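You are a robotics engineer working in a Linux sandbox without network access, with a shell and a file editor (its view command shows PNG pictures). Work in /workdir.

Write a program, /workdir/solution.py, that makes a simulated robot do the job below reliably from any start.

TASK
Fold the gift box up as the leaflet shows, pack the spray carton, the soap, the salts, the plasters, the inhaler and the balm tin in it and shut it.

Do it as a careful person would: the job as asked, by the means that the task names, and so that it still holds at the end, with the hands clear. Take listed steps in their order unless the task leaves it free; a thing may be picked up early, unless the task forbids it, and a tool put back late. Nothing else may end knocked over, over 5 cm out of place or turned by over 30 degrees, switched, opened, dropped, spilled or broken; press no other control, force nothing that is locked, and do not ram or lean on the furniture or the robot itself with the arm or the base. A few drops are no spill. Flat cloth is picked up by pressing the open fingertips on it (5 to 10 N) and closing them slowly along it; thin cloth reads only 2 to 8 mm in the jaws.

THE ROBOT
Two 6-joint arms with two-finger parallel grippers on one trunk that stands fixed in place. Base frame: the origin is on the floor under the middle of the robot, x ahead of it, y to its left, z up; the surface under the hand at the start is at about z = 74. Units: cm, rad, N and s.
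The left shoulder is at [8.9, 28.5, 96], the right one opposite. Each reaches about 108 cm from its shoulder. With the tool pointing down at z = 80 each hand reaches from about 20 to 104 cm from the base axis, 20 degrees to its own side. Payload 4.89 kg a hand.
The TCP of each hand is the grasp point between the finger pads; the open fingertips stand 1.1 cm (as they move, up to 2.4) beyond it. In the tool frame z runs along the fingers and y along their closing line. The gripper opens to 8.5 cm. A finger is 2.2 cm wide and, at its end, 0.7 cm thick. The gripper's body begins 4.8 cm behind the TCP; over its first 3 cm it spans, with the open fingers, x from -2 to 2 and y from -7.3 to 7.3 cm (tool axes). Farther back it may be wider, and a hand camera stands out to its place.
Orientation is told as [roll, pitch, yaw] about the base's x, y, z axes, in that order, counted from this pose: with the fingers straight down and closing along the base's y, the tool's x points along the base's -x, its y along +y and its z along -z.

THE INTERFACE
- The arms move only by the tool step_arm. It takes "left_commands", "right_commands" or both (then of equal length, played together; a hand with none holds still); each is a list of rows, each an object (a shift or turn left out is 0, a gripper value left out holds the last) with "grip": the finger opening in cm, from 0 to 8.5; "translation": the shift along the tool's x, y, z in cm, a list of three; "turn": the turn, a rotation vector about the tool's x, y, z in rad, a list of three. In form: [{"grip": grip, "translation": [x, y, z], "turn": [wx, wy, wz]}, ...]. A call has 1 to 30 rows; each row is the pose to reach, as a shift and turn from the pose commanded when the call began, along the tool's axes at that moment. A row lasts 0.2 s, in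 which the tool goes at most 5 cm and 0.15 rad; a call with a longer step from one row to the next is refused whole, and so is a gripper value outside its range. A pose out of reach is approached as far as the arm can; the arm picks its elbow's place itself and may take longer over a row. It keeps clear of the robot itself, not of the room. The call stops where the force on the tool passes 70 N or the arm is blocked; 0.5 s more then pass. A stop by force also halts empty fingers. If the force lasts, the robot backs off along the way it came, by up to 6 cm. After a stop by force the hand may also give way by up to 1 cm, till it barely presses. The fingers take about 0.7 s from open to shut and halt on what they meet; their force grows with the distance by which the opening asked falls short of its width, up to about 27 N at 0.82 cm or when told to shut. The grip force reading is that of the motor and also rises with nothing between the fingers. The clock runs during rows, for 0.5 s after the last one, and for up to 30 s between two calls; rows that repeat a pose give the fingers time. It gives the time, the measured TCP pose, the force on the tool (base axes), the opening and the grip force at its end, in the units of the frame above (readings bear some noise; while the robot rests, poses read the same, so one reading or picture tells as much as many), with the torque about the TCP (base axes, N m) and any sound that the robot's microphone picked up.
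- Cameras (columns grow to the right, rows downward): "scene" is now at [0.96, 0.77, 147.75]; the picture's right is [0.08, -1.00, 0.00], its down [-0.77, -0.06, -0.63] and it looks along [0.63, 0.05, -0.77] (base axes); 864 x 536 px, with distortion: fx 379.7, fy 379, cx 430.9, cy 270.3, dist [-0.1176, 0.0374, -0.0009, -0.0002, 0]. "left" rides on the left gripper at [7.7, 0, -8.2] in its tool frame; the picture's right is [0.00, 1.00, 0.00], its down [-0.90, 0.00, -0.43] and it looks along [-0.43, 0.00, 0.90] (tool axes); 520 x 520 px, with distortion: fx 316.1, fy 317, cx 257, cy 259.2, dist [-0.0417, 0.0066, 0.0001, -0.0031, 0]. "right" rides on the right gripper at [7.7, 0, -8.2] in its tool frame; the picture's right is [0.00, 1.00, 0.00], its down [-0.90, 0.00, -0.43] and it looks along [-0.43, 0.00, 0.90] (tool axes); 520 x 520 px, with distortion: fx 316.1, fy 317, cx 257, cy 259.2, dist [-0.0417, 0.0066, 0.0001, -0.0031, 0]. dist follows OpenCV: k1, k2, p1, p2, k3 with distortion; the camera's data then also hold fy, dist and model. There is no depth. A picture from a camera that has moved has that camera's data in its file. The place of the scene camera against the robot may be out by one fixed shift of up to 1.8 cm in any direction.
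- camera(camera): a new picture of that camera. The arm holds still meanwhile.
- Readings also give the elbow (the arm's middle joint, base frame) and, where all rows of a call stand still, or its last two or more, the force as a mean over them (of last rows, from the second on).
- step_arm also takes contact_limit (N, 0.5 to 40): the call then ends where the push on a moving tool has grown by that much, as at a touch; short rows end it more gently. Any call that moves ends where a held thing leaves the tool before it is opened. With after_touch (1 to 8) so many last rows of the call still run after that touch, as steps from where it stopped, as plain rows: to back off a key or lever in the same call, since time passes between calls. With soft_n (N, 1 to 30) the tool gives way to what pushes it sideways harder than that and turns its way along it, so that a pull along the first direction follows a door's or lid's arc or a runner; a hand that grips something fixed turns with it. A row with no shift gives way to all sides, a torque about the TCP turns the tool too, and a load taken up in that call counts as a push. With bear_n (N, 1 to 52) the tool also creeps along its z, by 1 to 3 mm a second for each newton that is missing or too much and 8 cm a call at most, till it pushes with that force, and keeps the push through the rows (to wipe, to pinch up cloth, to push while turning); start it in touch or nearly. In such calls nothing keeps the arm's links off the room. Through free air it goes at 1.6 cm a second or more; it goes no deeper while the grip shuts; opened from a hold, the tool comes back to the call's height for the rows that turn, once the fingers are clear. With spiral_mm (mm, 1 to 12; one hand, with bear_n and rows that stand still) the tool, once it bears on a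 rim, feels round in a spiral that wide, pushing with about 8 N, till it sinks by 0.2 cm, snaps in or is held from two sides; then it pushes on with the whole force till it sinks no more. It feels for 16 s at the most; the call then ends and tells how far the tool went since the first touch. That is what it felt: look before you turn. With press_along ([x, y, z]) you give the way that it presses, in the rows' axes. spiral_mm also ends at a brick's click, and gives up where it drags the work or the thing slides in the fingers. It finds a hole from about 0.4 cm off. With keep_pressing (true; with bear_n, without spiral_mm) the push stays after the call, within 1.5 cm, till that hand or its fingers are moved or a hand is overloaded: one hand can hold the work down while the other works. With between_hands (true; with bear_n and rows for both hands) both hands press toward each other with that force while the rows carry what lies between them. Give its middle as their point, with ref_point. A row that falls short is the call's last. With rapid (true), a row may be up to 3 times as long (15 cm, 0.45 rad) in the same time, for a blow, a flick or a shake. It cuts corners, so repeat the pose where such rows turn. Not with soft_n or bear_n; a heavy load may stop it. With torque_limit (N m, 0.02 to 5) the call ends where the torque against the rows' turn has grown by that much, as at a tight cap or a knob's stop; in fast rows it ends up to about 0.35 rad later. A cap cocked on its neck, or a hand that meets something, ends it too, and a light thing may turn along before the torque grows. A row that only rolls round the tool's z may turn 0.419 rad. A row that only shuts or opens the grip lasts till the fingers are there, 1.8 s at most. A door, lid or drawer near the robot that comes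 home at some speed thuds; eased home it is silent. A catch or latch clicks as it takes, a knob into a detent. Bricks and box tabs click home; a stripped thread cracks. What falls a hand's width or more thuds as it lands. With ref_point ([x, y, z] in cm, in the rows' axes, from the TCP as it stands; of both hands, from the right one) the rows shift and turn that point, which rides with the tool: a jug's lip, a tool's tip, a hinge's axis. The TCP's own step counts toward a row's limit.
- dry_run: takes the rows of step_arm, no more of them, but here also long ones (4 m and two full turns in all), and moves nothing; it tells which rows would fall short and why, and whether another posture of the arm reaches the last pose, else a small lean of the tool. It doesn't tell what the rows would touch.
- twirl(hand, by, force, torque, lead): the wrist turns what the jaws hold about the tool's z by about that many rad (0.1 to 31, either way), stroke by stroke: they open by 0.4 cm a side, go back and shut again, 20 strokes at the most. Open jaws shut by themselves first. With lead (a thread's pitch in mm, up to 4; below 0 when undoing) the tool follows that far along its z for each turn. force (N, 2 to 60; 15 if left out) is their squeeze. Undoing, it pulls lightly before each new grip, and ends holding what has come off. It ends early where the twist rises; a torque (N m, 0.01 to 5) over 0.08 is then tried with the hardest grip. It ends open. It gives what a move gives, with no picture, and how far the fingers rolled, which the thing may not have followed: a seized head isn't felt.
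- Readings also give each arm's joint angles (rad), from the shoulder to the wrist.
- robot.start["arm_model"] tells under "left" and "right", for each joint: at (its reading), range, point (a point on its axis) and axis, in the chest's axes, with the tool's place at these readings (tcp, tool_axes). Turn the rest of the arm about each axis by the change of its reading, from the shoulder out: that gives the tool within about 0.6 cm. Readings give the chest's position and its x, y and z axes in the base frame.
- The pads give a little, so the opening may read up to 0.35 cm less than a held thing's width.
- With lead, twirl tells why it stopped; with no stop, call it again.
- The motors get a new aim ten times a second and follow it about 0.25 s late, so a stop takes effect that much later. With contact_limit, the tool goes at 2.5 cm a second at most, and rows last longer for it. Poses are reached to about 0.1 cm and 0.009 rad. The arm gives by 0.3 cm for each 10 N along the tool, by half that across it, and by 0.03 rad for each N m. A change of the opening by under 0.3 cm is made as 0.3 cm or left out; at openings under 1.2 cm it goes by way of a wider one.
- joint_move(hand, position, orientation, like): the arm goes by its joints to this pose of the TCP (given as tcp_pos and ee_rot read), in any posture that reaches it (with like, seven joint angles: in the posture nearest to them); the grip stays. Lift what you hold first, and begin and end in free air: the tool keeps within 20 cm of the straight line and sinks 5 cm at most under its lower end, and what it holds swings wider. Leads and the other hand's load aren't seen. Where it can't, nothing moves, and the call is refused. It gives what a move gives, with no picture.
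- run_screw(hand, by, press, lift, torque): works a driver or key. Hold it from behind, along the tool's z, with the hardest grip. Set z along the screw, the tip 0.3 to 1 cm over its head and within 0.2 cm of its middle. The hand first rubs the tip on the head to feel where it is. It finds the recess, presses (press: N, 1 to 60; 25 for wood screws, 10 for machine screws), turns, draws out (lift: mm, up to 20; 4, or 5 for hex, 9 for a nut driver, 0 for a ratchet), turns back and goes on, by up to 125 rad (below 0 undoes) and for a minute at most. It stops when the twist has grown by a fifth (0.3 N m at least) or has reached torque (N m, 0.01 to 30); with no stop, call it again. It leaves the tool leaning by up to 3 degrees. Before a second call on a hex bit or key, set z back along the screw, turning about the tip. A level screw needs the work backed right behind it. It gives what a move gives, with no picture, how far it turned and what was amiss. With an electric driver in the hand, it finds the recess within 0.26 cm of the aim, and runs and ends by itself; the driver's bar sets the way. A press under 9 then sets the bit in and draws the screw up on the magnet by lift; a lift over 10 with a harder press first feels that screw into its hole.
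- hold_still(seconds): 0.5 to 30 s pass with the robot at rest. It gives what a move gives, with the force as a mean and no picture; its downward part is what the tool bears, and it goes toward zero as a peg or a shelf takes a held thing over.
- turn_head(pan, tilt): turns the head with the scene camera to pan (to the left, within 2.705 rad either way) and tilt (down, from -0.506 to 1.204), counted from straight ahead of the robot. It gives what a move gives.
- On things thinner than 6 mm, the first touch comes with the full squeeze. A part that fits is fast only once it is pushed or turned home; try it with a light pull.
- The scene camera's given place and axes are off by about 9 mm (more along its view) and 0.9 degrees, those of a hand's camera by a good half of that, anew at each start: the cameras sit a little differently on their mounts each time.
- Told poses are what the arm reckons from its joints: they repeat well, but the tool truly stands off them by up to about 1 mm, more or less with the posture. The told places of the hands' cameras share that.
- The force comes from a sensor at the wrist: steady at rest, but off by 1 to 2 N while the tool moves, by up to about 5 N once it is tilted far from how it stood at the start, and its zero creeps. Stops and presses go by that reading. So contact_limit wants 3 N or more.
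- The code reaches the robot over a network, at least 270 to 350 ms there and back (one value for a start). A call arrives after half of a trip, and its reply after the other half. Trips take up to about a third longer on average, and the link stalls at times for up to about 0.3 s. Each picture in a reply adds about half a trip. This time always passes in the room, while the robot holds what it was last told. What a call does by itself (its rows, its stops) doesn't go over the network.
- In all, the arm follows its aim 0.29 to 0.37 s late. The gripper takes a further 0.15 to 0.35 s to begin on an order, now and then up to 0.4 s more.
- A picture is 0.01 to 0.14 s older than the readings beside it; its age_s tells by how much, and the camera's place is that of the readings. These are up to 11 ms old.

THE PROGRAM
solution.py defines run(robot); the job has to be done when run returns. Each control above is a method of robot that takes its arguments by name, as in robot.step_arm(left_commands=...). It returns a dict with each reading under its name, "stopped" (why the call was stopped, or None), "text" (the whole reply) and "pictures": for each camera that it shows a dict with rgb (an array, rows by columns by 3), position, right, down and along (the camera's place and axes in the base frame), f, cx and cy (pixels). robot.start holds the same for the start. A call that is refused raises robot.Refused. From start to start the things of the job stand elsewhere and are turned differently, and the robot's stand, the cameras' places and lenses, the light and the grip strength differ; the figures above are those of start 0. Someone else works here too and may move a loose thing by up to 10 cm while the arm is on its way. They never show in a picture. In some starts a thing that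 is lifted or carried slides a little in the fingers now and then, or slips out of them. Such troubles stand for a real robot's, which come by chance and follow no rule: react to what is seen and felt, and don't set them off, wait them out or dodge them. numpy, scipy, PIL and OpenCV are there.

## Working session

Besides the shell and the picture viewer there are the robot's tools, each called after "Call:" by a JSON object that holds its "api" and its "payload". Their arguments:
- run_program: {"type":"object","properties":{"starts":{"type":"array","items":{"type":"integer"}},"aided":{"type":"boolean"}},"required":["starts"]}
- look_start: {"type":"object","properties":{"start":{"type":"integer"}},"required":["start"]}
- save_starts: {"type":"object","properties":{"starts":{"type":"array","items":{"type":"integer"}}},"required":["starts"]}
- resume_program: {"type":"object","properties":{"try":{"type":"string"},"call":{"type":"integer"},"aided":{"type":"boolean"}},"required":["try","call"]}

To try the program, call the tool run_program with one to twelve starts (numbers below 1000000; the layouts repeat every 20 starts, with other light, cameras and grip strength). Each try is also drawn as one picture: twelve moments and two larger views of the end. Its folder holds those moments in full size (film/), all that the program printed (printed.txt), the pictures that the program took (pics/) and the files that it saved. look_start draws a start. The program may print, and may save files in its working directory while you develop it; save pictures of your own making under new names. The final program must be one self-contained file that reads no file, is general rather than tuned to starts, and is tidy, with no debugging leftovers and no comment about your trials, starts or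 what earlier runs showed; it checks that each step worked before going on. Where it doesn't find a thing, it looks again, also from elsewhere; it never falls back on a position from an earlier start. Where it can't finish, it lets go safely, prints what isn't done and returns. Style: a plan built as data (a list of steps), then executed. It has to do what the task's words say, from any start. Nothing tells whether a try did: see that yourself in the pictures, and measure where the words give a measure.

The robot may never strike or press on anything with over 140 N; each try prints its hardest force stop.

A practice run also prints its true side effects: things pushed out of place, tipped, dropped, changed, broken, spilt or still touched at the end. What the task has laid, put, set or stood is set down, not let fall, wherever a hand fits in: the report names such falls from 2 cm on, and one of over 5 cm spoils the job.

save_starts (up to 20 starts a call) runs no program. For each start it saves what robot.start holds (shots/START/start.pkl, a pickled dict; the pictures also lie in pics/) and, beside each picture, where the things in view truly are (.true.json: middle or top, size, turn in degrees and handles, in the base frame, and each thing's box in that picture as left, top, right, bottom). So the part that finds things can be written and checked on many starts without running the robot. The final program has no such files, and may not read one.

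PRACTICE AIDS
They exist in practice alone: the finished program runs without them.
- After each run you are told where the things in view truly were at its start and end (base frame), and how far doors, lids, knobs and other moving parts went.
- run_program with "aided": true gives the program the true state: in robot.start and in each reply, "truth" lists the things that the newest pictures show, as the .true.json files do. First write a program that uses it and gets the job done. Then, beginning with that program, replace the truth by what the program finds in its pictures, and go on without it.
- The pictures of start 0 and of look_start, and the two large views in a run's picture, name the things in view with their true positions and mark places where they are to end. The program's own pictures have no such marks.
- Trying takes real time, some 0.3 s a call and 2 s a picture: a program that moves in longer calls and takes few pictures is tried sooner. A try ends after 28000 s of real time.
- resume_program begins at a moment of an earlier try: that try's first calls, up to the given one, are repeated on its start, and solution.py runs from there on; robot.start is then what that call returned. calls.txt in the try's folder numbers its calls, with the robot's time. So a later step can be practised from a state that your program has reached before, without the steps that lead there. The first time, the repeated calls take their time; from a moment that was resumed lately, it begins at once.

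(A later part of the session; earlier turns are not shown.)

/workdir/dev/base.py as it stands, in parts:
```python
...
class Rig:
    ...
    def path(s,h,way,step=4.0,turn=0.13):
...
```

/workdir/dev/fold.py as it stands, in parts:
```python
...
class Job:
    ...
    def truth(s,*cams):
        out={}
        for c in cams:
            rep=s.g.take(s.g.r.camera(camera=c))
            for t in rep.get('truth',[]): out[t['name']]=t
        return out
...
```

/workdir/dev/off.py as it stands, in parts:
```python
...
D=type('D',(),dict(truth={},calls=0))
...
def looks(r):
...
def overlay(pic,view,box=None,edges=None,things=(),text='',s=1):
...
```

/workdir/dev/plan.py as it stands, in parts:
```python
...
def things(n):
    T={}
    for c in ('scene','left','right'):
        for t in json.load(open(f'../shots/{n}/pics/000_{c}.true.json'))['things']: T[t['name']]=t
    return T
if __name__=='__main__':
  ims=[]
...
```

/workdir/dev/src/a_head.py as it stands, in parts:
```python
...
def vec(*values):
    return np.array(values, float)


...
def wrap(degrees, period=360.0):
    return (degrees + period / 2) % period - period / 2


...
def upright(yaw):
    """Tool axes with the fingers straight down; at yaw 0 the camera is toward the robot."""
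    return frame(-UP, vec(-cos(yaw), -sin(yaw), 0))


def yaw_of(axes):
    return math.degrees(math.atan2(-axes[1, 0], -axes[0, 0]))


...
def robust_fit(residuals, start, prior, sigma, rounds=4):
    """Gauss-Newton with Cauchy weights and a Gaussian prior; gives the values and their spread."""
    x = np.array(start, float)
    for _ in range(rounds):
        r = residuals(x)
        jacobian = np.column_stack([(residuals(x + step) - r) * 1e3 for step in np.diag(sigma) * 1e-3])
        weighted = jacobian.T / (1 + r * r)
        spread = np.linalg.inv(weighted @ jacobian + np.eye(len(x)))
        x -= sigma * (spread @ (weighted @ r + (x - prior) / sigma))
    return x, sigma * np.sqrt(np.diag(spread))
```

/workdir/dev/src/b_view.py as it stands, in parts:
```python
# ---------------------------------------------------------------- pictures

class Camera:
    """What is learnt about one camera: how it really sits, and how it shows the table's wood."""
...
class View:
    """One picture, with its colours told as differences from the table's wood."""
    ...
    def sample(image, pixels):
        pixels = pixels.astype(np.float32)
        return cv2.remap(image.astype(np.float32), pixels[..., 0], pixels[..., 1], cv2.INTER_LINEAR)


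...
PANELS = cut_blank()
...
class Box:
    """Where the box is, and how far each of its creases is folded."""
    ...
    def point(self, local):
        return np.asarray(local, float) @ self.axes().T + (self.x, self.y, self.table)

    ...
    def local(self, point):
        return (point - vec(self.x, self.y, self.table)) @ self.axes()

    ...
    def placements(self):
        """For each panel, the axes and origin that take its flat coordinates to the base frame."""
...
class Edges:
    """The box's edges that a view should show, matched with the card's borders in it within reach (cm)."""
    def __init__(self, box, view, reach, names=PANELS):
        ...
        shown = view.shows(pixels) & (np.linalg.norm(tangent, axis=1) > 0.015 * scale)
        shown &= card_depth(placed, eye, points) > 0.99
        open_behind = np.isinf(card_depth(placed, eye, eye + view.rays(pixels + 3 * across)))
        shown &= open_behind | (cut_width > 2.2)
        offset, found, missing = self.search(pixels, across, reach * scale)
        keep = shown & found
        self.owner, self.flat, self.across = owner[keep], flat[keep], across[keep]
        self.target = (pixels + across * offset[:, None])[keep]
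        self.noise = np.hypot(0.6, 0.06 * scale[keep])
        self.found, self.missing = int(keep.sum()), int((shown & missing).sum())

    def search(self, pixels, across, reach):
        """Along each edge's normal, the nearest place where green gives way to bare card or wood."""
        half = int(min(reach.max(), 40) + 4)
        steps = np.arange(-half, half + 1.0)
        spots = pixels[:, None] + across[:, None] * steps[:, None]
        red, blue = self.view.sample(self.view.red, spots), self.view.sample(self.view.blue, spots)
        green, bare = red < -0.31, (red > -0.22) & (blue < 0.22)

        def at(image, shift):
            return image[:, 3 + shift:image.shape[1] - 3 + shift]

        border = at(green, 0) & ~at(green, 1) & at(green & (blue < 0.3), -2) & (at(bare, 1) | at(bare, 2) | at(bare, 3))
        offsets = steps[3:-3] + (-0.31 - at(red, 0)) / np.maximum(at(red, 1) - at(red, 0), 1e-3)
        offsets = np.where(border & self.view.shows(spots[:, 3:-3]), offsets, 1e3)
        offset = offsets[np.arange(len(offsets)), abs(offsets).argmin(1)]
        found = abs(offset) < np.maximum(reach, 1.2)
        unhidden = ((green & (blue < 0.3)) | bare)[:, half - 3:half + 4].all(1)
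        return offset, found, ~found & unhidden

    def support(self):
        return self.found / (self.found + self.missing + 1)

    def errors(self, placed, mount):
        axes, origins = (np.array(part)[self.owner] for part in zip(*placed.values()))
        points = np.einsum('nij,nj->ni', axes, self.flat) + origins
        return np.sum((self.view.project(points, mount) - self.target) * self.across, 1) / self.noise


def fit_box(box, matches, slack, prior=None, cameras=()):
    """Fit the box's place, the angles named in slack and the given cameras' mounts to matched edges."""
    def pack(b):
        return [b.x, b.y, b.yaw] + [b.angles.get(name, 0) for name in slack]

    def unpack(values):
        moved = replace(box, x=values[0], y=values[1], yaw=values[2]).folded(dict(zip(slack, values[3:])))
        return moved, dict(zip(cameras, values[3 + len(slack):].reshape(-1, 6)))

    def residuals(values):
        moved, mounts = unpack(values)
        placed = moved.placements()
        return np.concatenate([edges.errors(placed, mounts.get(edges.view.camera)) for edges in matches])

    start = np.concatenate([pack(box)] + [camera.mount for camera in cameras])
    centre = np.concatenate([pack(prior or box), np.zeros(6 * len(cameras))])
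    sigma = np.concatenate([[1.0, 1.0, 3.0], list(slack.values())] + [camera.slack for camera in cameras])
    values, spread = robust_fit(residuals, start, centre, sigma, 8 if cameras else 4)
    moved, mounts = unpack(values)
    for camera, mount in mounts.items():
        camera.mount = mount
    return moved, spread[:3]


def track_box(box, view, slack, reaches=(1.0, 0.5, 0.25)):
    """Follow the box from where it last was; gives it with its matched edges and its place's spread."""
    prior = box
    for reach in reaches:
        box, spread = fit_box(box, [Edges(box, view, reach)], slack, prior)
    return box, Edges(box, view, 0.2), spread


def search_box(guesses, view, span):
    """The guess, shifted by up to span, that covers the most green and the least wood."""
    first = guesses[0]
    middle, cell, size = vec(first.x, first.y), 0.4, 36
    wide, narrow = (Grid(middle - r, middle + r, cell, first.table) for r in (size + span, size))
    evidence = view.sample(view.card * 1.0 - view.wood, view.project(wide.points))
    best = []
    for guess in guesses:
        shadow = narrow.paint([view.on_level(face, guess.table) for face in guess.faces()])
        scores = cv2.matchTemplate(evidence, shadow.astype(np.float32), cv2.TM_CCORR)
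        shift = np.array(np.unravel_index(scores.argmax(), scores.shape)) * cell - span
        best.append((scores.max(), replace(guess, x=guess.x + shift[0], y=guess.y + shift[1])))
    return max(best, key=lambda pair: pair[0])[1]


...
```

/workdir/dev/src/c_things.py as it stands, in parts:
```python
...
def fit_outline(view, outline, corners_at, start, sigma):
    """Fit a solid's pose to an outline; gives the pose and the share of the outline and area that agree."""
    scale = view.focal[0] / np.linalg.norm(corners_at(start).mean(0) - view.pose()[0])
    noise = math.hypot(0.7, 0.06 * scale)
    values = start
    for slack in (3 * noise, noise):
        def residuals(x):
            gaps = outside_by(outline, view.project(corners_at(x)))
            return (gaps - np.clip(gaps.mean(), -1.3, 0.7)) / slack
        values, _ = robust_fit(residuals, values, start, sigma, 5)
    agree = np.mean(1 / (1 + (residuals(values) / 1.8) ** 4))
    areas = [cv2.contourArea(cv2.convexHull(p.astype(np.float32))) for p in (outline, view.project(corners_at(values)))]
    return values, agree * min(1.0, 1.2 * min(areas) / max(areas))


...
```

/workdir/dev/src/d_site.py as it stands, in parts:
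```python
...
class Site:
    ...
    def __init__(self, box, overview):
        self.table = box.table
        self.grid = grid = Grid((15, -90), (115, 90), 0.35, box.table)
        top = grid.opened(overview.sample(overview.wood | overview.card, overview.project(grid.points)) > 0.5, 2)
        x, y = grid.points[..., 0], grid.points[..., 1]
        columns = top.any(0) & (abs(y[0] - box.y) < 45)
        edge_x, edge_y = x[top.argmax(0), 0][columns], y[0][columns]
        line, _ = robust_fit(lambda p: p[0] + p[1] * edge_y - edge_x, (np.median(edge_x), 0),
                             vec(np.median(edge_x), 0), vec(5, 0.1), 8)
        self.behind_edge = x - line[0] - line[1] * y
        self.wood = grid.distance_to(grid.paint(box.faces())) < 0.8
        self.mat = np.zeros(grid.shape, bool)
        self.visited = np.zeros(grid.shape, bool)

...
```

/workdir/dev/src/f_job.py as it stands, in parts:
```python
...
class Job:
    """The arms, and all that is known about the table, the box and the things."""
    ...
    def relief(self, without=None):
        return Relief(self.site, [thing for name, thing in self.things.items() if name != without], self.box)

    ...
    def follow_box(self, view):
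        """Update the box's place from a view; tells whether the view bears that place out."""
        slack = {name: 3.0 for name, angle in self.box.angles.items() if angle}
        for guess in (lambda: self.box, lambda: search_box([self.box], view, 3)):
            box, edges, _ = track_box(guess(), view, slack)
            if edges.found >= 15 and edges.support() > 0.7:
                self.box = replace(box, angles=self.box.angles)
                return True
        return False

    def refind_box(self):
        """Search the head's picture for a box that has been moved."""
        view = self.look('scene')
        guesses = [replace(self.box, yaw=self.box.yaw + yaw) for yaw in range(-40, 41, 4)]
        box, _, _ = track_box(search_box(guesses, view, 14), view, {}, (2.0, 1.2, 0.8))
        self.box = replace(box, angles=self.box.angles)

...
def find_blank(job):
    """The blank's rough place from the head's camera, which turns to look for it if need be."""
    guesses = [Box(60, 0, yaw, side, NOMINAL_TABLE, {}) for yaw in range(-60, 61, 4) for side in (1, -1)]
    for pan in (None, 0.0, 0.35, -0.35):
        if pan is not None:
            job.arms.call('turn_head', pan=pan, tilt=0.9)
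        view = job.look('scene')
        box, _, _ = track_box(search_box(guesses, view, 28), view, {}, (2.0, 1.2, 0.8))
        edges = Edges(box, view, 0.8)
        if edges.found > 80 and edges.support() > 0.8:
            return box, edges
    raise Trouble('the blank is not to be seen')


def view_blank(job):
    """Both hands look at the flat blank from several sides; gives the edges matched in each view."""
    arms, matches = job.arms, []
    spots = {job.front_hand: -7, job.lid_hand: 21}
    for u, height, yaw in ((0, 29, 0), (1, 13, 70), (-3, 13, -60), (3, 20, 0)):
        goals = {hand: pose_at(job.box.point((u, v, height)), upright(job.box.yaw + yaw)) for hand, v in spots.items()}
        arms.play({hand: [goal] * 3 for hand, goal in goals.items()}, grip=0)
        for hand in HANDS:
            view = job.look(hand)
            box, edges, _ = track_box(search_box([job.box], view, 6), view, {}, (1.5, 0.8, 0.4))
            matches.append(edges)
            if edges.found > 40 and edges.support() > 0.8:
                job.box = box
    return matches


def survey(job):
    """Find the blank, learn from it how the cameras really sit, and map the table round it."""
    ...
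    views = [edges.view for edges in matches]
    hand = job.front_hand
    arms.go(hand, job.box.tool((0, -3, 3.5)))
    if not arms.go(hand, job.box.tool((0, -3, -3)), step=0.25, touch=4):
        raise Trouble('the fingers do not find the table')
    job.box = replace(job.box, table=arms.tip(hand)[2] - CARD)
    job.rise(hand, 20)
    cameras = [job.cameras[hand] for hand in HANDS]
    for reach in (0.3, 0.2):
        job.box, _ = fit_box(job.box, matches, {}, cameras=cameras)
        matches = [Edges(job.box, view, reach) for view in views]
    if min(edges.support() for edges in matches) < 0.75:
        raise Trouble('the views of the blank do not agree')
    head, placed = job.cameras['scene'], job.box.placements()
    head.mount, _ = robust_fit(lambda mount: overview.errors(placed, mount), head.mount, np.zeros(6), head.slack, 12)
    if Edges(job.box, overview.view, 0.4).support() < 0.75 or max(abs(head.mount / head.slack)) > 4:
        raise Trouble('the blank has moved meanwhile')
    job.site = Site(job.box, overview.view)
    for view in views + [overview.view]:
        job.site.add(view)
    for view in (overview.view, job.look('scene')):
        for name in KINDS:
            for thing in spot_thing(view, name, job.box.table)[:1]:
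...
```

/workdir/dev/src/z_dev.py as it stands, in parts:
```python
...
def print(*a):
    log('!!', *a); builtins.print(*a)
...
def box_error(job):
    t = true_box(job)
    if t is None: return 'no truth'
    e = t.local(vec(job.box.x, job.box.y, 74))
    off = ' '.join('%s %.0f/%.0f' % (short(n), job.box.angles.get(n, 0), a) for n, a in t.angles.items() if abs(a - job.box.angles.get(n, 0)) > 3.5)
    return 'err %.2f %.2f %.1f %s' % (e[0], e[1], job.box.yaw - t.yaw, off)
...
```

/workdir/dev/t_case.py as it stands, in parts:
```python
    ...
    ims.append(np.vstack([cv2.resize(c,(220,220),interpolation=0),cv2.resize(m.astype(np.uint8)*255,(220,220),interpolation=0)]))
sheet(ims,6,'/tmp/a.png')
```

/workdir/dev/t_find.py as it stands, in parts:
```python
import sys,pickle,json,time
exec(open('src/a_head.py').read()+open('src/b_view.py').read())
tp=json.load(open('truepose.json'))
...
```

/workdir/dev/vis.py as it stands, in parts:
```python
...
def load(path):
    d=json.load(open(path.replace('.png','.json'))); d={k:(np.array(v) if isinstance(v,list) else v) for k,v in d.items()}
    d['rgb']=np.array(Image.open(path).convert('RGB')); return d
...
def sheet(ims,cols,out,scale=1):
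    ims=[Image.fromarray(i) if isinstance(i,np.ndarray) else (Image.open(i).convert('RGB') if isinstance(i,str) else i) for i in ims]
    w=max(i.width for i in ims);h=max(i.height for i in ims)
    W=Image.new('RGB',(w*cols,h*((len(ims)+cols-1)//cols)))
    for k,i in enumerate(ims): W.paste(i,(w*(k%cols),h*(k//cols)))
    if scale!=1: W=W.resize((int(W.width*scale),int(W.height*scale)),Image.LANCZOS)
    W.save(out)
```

```bash
cd /workdir/dev; python3 - <<'E'
p='src/b_view.py'; s=open(p).read()
s=s.replace("self.noise = np.hypot(0.6, 0.06 * scale[keep])","self.noise = np.hypot(0.6, 0.3 * reach * scale[keep])")
s=s.replace("""        self.found, self.missing = int(keep.sum()), int((shown & missing).sum())
""","""        self.missed = pixels[shown & missing]
        self.found, self.missing = len(self.target), len(self.missed)
""")
a=s.index("def track_box"); b=s.index("def search_box")
s=s[:a]+'''def track_box(box, view, reaches, slack=None, cameras=()):
    """Follow the box from a guess, matching its edges ever more closely; gives it with those edges."""
    prior = box
    for reach in reaches:
        box = fit_box(box, [Edges(box, view, reach)], slack or {}, prior, cameras)
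    return box, Edges(box, view, reaches[-1])


'''+s[b:]
s=s.replace("""    values, spread = robust_fit(residuals, start, centre, sigma, 8 if cameras else 4)
    moved, mounts = unpack(values)
    for camera, mount in mounts.items():
        camera.mount = mount
    return moved, spread[:3]
""","""    moved, mounts = unpack(robust_fit(residuals, start, centre, sigma, 6 if cameras else 4))
    for camera, mount in mounts.items():
        camera.mount = mount
    return moved
""")
open(p,'w').write(s)
p='src/a_head.py'; s=open(p).read()
s=s.replace('''"""Gauss-Newton with Cauchy weights and a Gaussian prior; gives the values and their spread."""''','''"""Gauss-Newton with Cauchy weights and a Gaussian prior."""''')
s=s.replace("""        spread = np.linalg.inv(weighted @ jacobian + np.eye(len(x)))
        x -= sigma * (spread @ (weighted @ r + (x - prior) / sigma))
    return x, sigma * np.sqrt(np.diag(spread))""","""        x -= sigma * np.linalg.solve(weighted @ jacobian + np.eye(len(x)), weighted @ r + (x - prior) / sigma)
    return x""")
open(p,'w').write(s)
p='src/c_things.py'; s=open(p).read(); s=s.replace("values, _ = robust_fit","values = robust_fit"); open(p,'w').write(s)
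p='src/d_site.py'; s=open(p).read(); s=s.replace("line, _ = robust_fit","line = robust_fit").replace("                             vec(np.median","                          vec(np.median"); open(p,'w').write(s)
p='src/f_job.py'; s=open(p).read()
s=s.replace("box, edges, _ = track_box(guess(), view, slack)","box, edges = track_box(guess(), view, (0.9, 0.45, 0.2), slack)")
s=s.replace("box, _, _ = track_box(search_box(guesses, view, 14), view, {}, (2.0, 1.2, 0.8))\n        self.box = replace(box, angles=self.box.angles)","self.box = track_box(search_box(guesses, view, 14), view, (2.0, 1.2, 0.8))[0]")
s=s.replace("""        box, _, _ = track_box(search_box(guesses, view, 28), view, {}, (2.0, 1.2, 0.8))
        edges = Edges(box, view, 0.8)
""","""        box, edges = track_box(search_box(guesses, view, 28), view, (2.5, 1.5, 0.8, 0.4), cameras=[view.camera])
""")
s=s.replace("box, edges, _ = track_box(search_box([job.box], view, 6), view, {}, (1.5, 0.8, 0.4))","box, edges = track_box(search_box([job.box], view, 6), view, (1.8, 1.0, 0.5, 0.25), cameras=[view.camera])")
s=s.replace("job.box, _ = fit_box(","job.box = fit_box(").replace("head.mount, _ = robust_fit","head.mount = robust_fit").replace("for reach in (0.3, 0.2):","for reach in (0.3, 0.2, 0.2):")
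open(p,'w').write(s)
E
cat > t_sv.py <<'E'
from off import *
ims=[]
class R:
    Refused=KeyError
    def __init__(s,L): s.L=L; s.i=0; s.start={}
class FA:
    def __init__(s,L): s.L=L; s.i=0; s.aim={}
    def call(s,c,camera=None,**k):
        while s.L[s.i]['camera']!=camera: s.i+=1
        l=s.L[s.i]; s.i+=1; D.truth={**D.truth,**l['truth']}; return {'pictures':{camera:l['pic']}}
    def pose(s,h): return vec(0,0,0),upright(0)
    def play(s,*a,**k): return True
    go=shift=play
    def tip(s,h): return vec(0,0,74.3)
def relief_pic(j,extra=()):
    h=j.relief().heights-74; im=cv2.applyColorMap((255*np.clip(h/12,0,1)**0.6).astype(np.uint8),cv2.COLORMAP_VIRIDIS)[...,::-1].copy()
    im[j.site.behind_edge<0]=(60,60,60); return np.ascontiguousarray(im[::-1,::-1][20:260,20:490])
if __name__=='__main__':
  for r in sys.argv[1:]:
    L=looks(r); j=Job.__new__(Job); j.cameras={'scene': Camera(1.5, 1.2), 'left': Camera(0.6, 0.6), 'right': Camera(0.6, 0.6)}
    j.arms=FA(L); j.things={}; j.packed=set(); j.holds={}; t=time.time(); D.truth={}
    try: survey(j)
    except (Trouble,IndexError) as e: print(r,repr(e)); continue
    print(r,box_error(j),*[c.mount for c in j.cameras.values()],'%.1fs'%(time.time()-t))
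    print('   ',[(k[:4],round(t.score,2),round(float(np.hypot(t.x-D.truth[k]['centre'][0],t.y-D.truth[k]['centre'][1])),1)) for k,t in j.things.items()].__repr__().replace('np.float64',''))
    print('   ',[(e.found,e.missing) for e in [Edges(j.box,View(l['pic'],j.cameras[l['camera']]),0.2) for l in L[1:9]]])
    ims.append(relief_pic(j))
  sheet(ims,3,'/tmp/a.png')
E
python3 t_sv.py 036_start7 036_start11 036_start2 036_start17 036_start19
```

```text
036_start7 Trouble('the views of the blank do not agree')
036_start11 IndexError('list index out of range')
036_start2 err 0.07 -0.15 0.2  [ 0.82  2.44 -0.21 -0.68  0.83 -0.84] [-0.44  0.35 -0.11 -0.04  0.06 -0.12] [-0.11 -0.66  0.31 -0.35 -0.09 -0.32] 5.4s
    [('spra', (0.98), 0.2), ('soap', (0.99), 0.6), ('salt', (0.99), 0.2), ('plas', (1.0), 0.1), ('inha', (0.97), 0.2), ('balm', (0.88), 0.3)]
    [(143, 0), (158, 1), (119, 2), (173, 52), (176, 15), (91, 4), (131, 1), (141, 1)]
036_start17 Trouble('the views of the blank do not agree')
036_start19 Trouble('the views of the blank do not agree')
```

View /tmp/a.png

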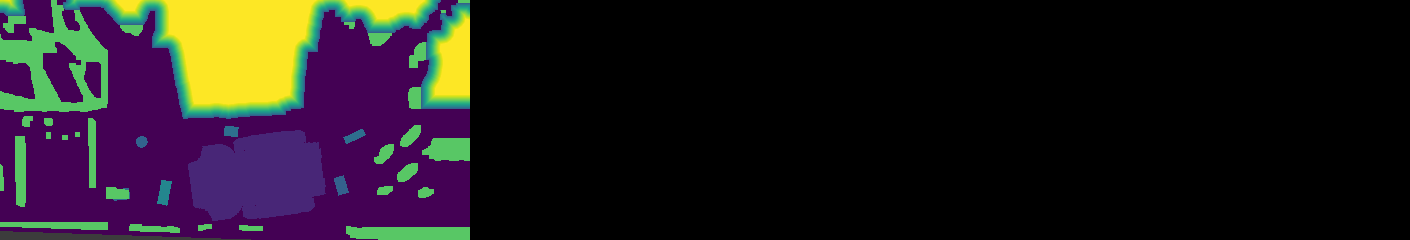

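```bash
cd /workdir/dev; cat > /tmp/q.py <<'E'
import sys; sys.path.insert(0,'/workdir/dev')
from t_sv import *
ims=[]
for r in ('036_start7','036_start17','036_start19'):
    L=looks(r); j=Job.__new__(Job); j.cameras={'scene': Camera(1.5, 1.2), 'left': Camera(0.6, 0.6), 'right': Camera(0.6, 0.6)}
    j.arms=FA(L); j.things={}; j.packed=set(); j.holds={}; D.truth={}
    try: survey(j)
    except Trouble: pass
    print(r,box_error(j),*[c.mount for c in j.cameras.values()])
    o=[]
    for l in L[1:9]:
        v=View(l['pic'],j.cameras[l['camera']]); e=Edges(j.box,v,0.2); o.append((e.found,e.missing))
        if e.support()<0.8 and len(ims)<6: ims.append(overlay(l['pic'],v,j.box,e,text=r+' %d'%l['call'])); print(l['call'],l['pic'].get('age_s'),l['pose'][l['camera']][0],yaw_of(l['pose'][l['camera']][1]))
    print(o)
sheet(ims,3,'/tmp/a.png',0.9)
E
python3 /tmp/q.py
```

```text
036_start7 err -0.01 -0.16 0.3  [-0.56  0.79  1.01  0.4   0.51 -0.97] [ 0.21  0.46  0.06  0.68 -0.09  0.33] [-0.18  0.21 -1.25 -0.06 -0.09  0.16]
7 0.032 [ 63.77 -14.05  89.37] 46.52417296462285
9 0.048 [71.44 13.25 89.41] -83.82372542763945
[(182, 1), (191, 1), (110, 1), (152, 52), (170, 80), (124, 1), (132, 0), (139, 1)]
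036_start17 err 0.16 -0.13 -0.2  [ 0.15  0.36  0.04  0.33 -0.03  0.02] [-0.17  0.41  0.   -0.09 -0.68  0.45] [ 0.19 -0.15 -0.18  0.24  0.42  0.72]
7 0.041 [ 64.64 -35.17  89.41] 94.07966996048117
[(168, 1), (180, 0), (102, 2), (163, 62), (150, 15), (122, 2), (132, 0), (142, 1)]
036_start19 err -0.06 -0.00 -0.0  [ 0.33  1.05  0.    0.94 -0.25  0.07] [-0.21 -0.17 -0.5   0.37 -0.85  0.38] [ 0.2  -0.06  0.36 -0.32 -0.07 -0.05]
7 0.023 [54.67 -8.22 89.47] 87.77713421404212
[(163, 1), (188, 0), (113, 1), (150, 59), (174, 10), (92, 0), (132, 0), (135, 1)]
```

View /tmp/a.png

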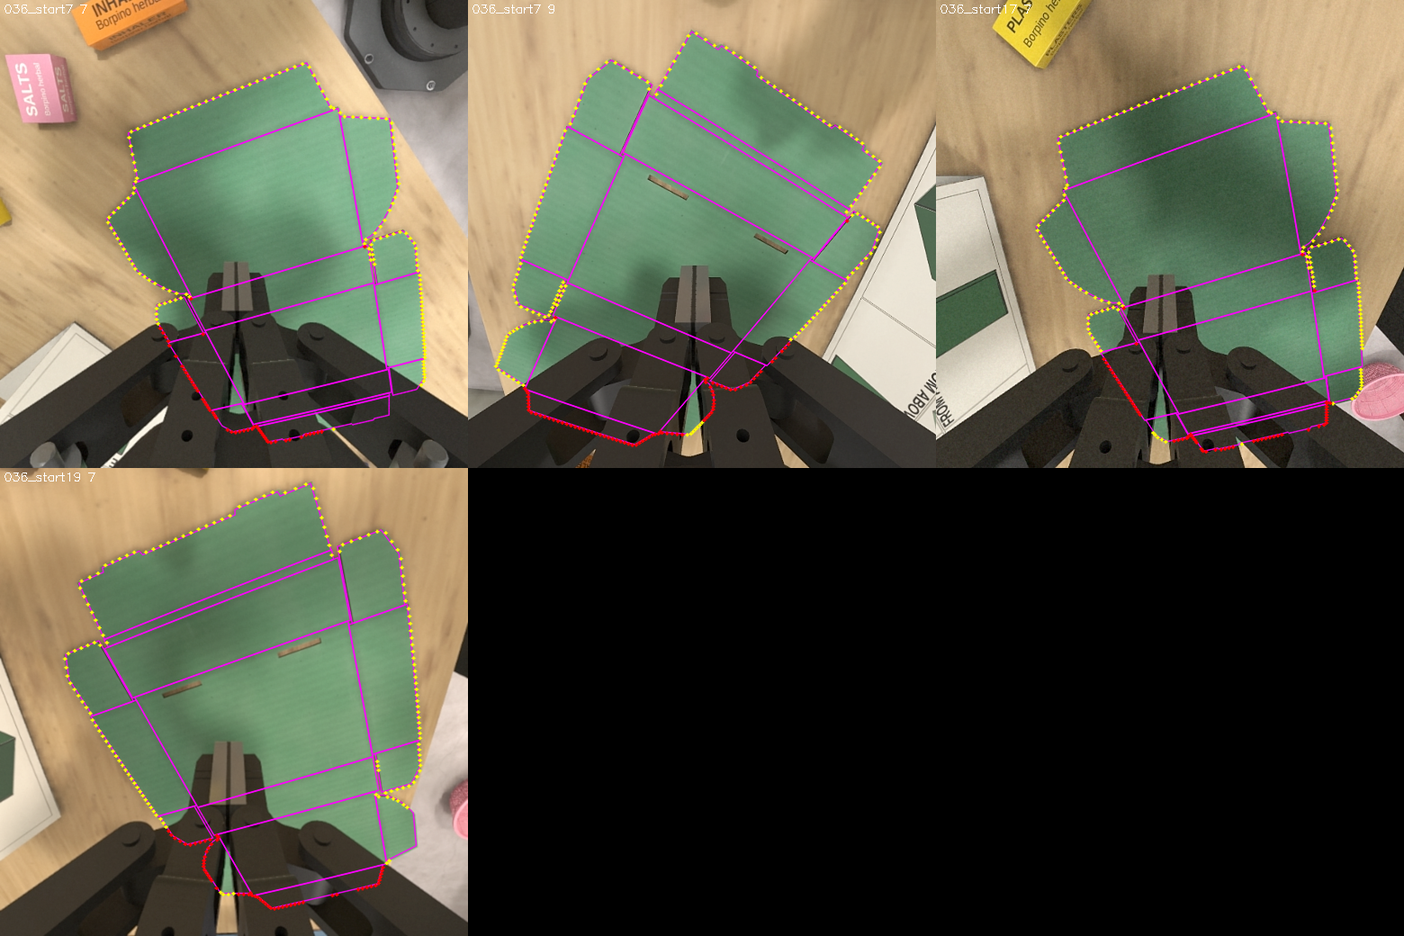

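```bash
cd /workdir/dev; python3 - <<'E'
p='src/b_view.py'; s=open(p).read()
s=s.replace("""        red, blue = self.view.sample(self.view.red, spots), self.view.sample(self.view.blue, spots)
        green, bare = red < -0.31, (red > -0.22) & (blue < 0.22)
""","""        red, blue, light = (self.view.sample(image, spots) for image in (self.view.red, self.view.blue, self.view.light))
        green, bare = red < -0.31, (red > -0.22) & (blue < 0.22) & (light > -1.0)
""")
open(p,'w').write(s)
E
cat > /tmp/q.py <<'E'
import sys; sys.path.insert(0,'/workdir/dev')
from t_sv import *
from plan import things
tp=json.load(open('truepose.json')); C={}
for n in range(20):
    T=things(n); sd=1 if n in(2,3,13,19) else -1; b=Box(tp[n][0],tp[n][1],wrap(tp[n][2],180),sd,74,{})
    for k,t in T.items():
        if 'now' in t and 'centre' in t or k=='gift box': C.setdefault(k[9:],[]).append(b.local(vec(*t['centre']))*(-sd,1,1))
for k,c in C.items(): print(k,len(c),np.mean(c,0))
acc={}
for r in ('036_start7','036_start17','036_start19','036_start2'):
    L=looks(r); j=Job.__new__(Job); j.cameras={'scene': Camera(1.5, 1.2), 'left': Camera(0.6, 0.6), 'right': Camera(0.6, 0.6)}
    j.arms=FA(L); j.things={}; j.packed=set(); j.holds={}; D.truth={}
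    survey(j); print(r,box_error(j)); o=[]
    for l in L[1:9]:
        v=View(l['pic'],j.cameras[l['camera']]); e=Edges(j.box,v,0.3); o.append((e.found,e.missing))
        res=-e.errors(j.box.placements(),None)*e.noise*np.linalg.norm(j.box.point(e.flat)-v.pose()[0],axis=1)/v.focal[0]
        for ow,f,x in zip(e.owner,e.flat,res):
            p=list(PANELS.values())[ow]; i=np.linalg.norm(p.edge[:,:2]-f[:2],axis=1).argmin()
            acc.setdefault((list(PANELS)[ow],tuple(np.round(p.normal[i,:2],1)+0.0)),[]).append(x)
    print(o)
for k,x in sorted(acc.items()):
    if len(x)>25: print(k[0],np.array(k[1]),len(x),'%.2f %.2f'%(np.median(x),np.std(x)),end=' | ')
E
python3 /tmp/q.py
```

```text
 20 [0.  0.  0.1]
lid flap 18 [ 0.   27.21  0.1 ]
left front ear 9 [12.03 -9.77  0.1 ]
lid 15 [-0.01 18.61  0.1 ]
inner wall 16 [ -0.   -15.02   0.1 ]
left lid wing 12 [11.01 18.89  0.1 ]
wall top 16 [ -0.   -12.33   0.1 ]
right lid wing 11 [-11.02  18.91   0.1 ]
back wall 5 [0.   9.54 0.1 ]
right back ear 5 [-12.06   9.5    0.1 ]
front wall 14 [ 0.01 -9.6   0.1 ]
right front ear 8 [-12.05  -9.75   0.1 ]
right side 4 [-12.07  -0.03   0.1 ]
left back ear 4 [12.05  9.49  0.1 ]
left side 2 [12.09 -0.02  0.1 ]
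036_start7 err -0.01 -0.16 0.3 
[(181, 0), (191, 1), (100, 1), (149, 2), (165, 2), (122, 0), (134, 0), (140, 1)]
036_start17 err 0.16 -0.13 -0.2 
[(169, 0), (181, 0), (92, 2), (149, 3), (150, 8), (122, 2), (123, 0), (143, 1)]
036_start19 err -0.06 -0.00 -0.0 
[(164, 1), (187, 0), (112, 0), (149, 0), (172, 0), (92, 0), (133, 0), (134, 1)]
036_start2 err 0.07 -0.15 0.2 
[(144, 0), (159, 0), (120, 1), (173, 0), (174, 1), (92, 3), (132, 1), (141, 0)]
back wall [-1.  0.] 91 -0.02 0.04 | back wall [1. 0.] 31 0.02 0.02 | far back ear [-1.  0.] 45 -0.02 0.02 | far back ear [0. 1.] 120 0.03 0.04 | far back ear [0.9 0.5] 71 0.00 0.03 | far back ear [1. 0.] 107 -0.04 0.03 | far front ear [ 0. -1.] 96 0.01 0.05 | far front ear [ 0.9 -0.5] 63 0.02 0.03 | far front ear [1. 0.] 138 -0.02 0.03 | far side [1. 0.] 497 -0.04 0.03 | far wing [0.4 0.9] 126 -0.02 0.04 | far wing [ 0.7 -0.7] 48 -0.00 0.03 | far wing [ 0.8 -0.6] 48 -0.02 0.03 | far wing [ 0.9 -0.4] 72 -0.01 0.02 | far wing [1. 0.] 243 0.01 0.03 | flap [-1.   0.3] 98 -0.02 0.04 | flap [0. 1.] 367 0.02 0.04 | flap [1.  0.3] 109 -0.04 0.03 | inner wall [-1.  -0.1] 115 -0.08 0.05 | inner wall [ 0. -1.] 411 0.06 0.04 | inner wall [ 1.  -0.1] 129 -0.06 0.04 | lid [-1.  0.] 45 0.07 0.04 | lid [0. 1.] 38 0.09 0.04 | lid [1. 0.] 41 0.03 0.03 | near back ear [-1.  0.] 70 -0.01 0.04 | near back ear [-0.9  0.5] 49 0.03 0.04 | near back ear [0. 1.] 128 0.07 0.05 | near back ear [1. 0.] 145 -0.01 0.04 | near front ear [-1.  0.] 77 -0.02 0.04 | near front ear [-0.9 -0.5] 38 0.04 0.06 | near front ear [ 0. -1.] 67 0.01 0.05 | near side [-1.  0.] 343 -0.03 0.04 | near wing [-1.  0.] 134 0.05 0.04 | near wing [-0.9 -0.4] 58 -0.01 0.03 | near wing [-0.8 -0.6] 48 -0.01 0.03 | near wing [-0.7 -0.7] 54 -0.01 0.03 | near wing [-0.4  0.9] 92 0.00 0.05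 | 
```

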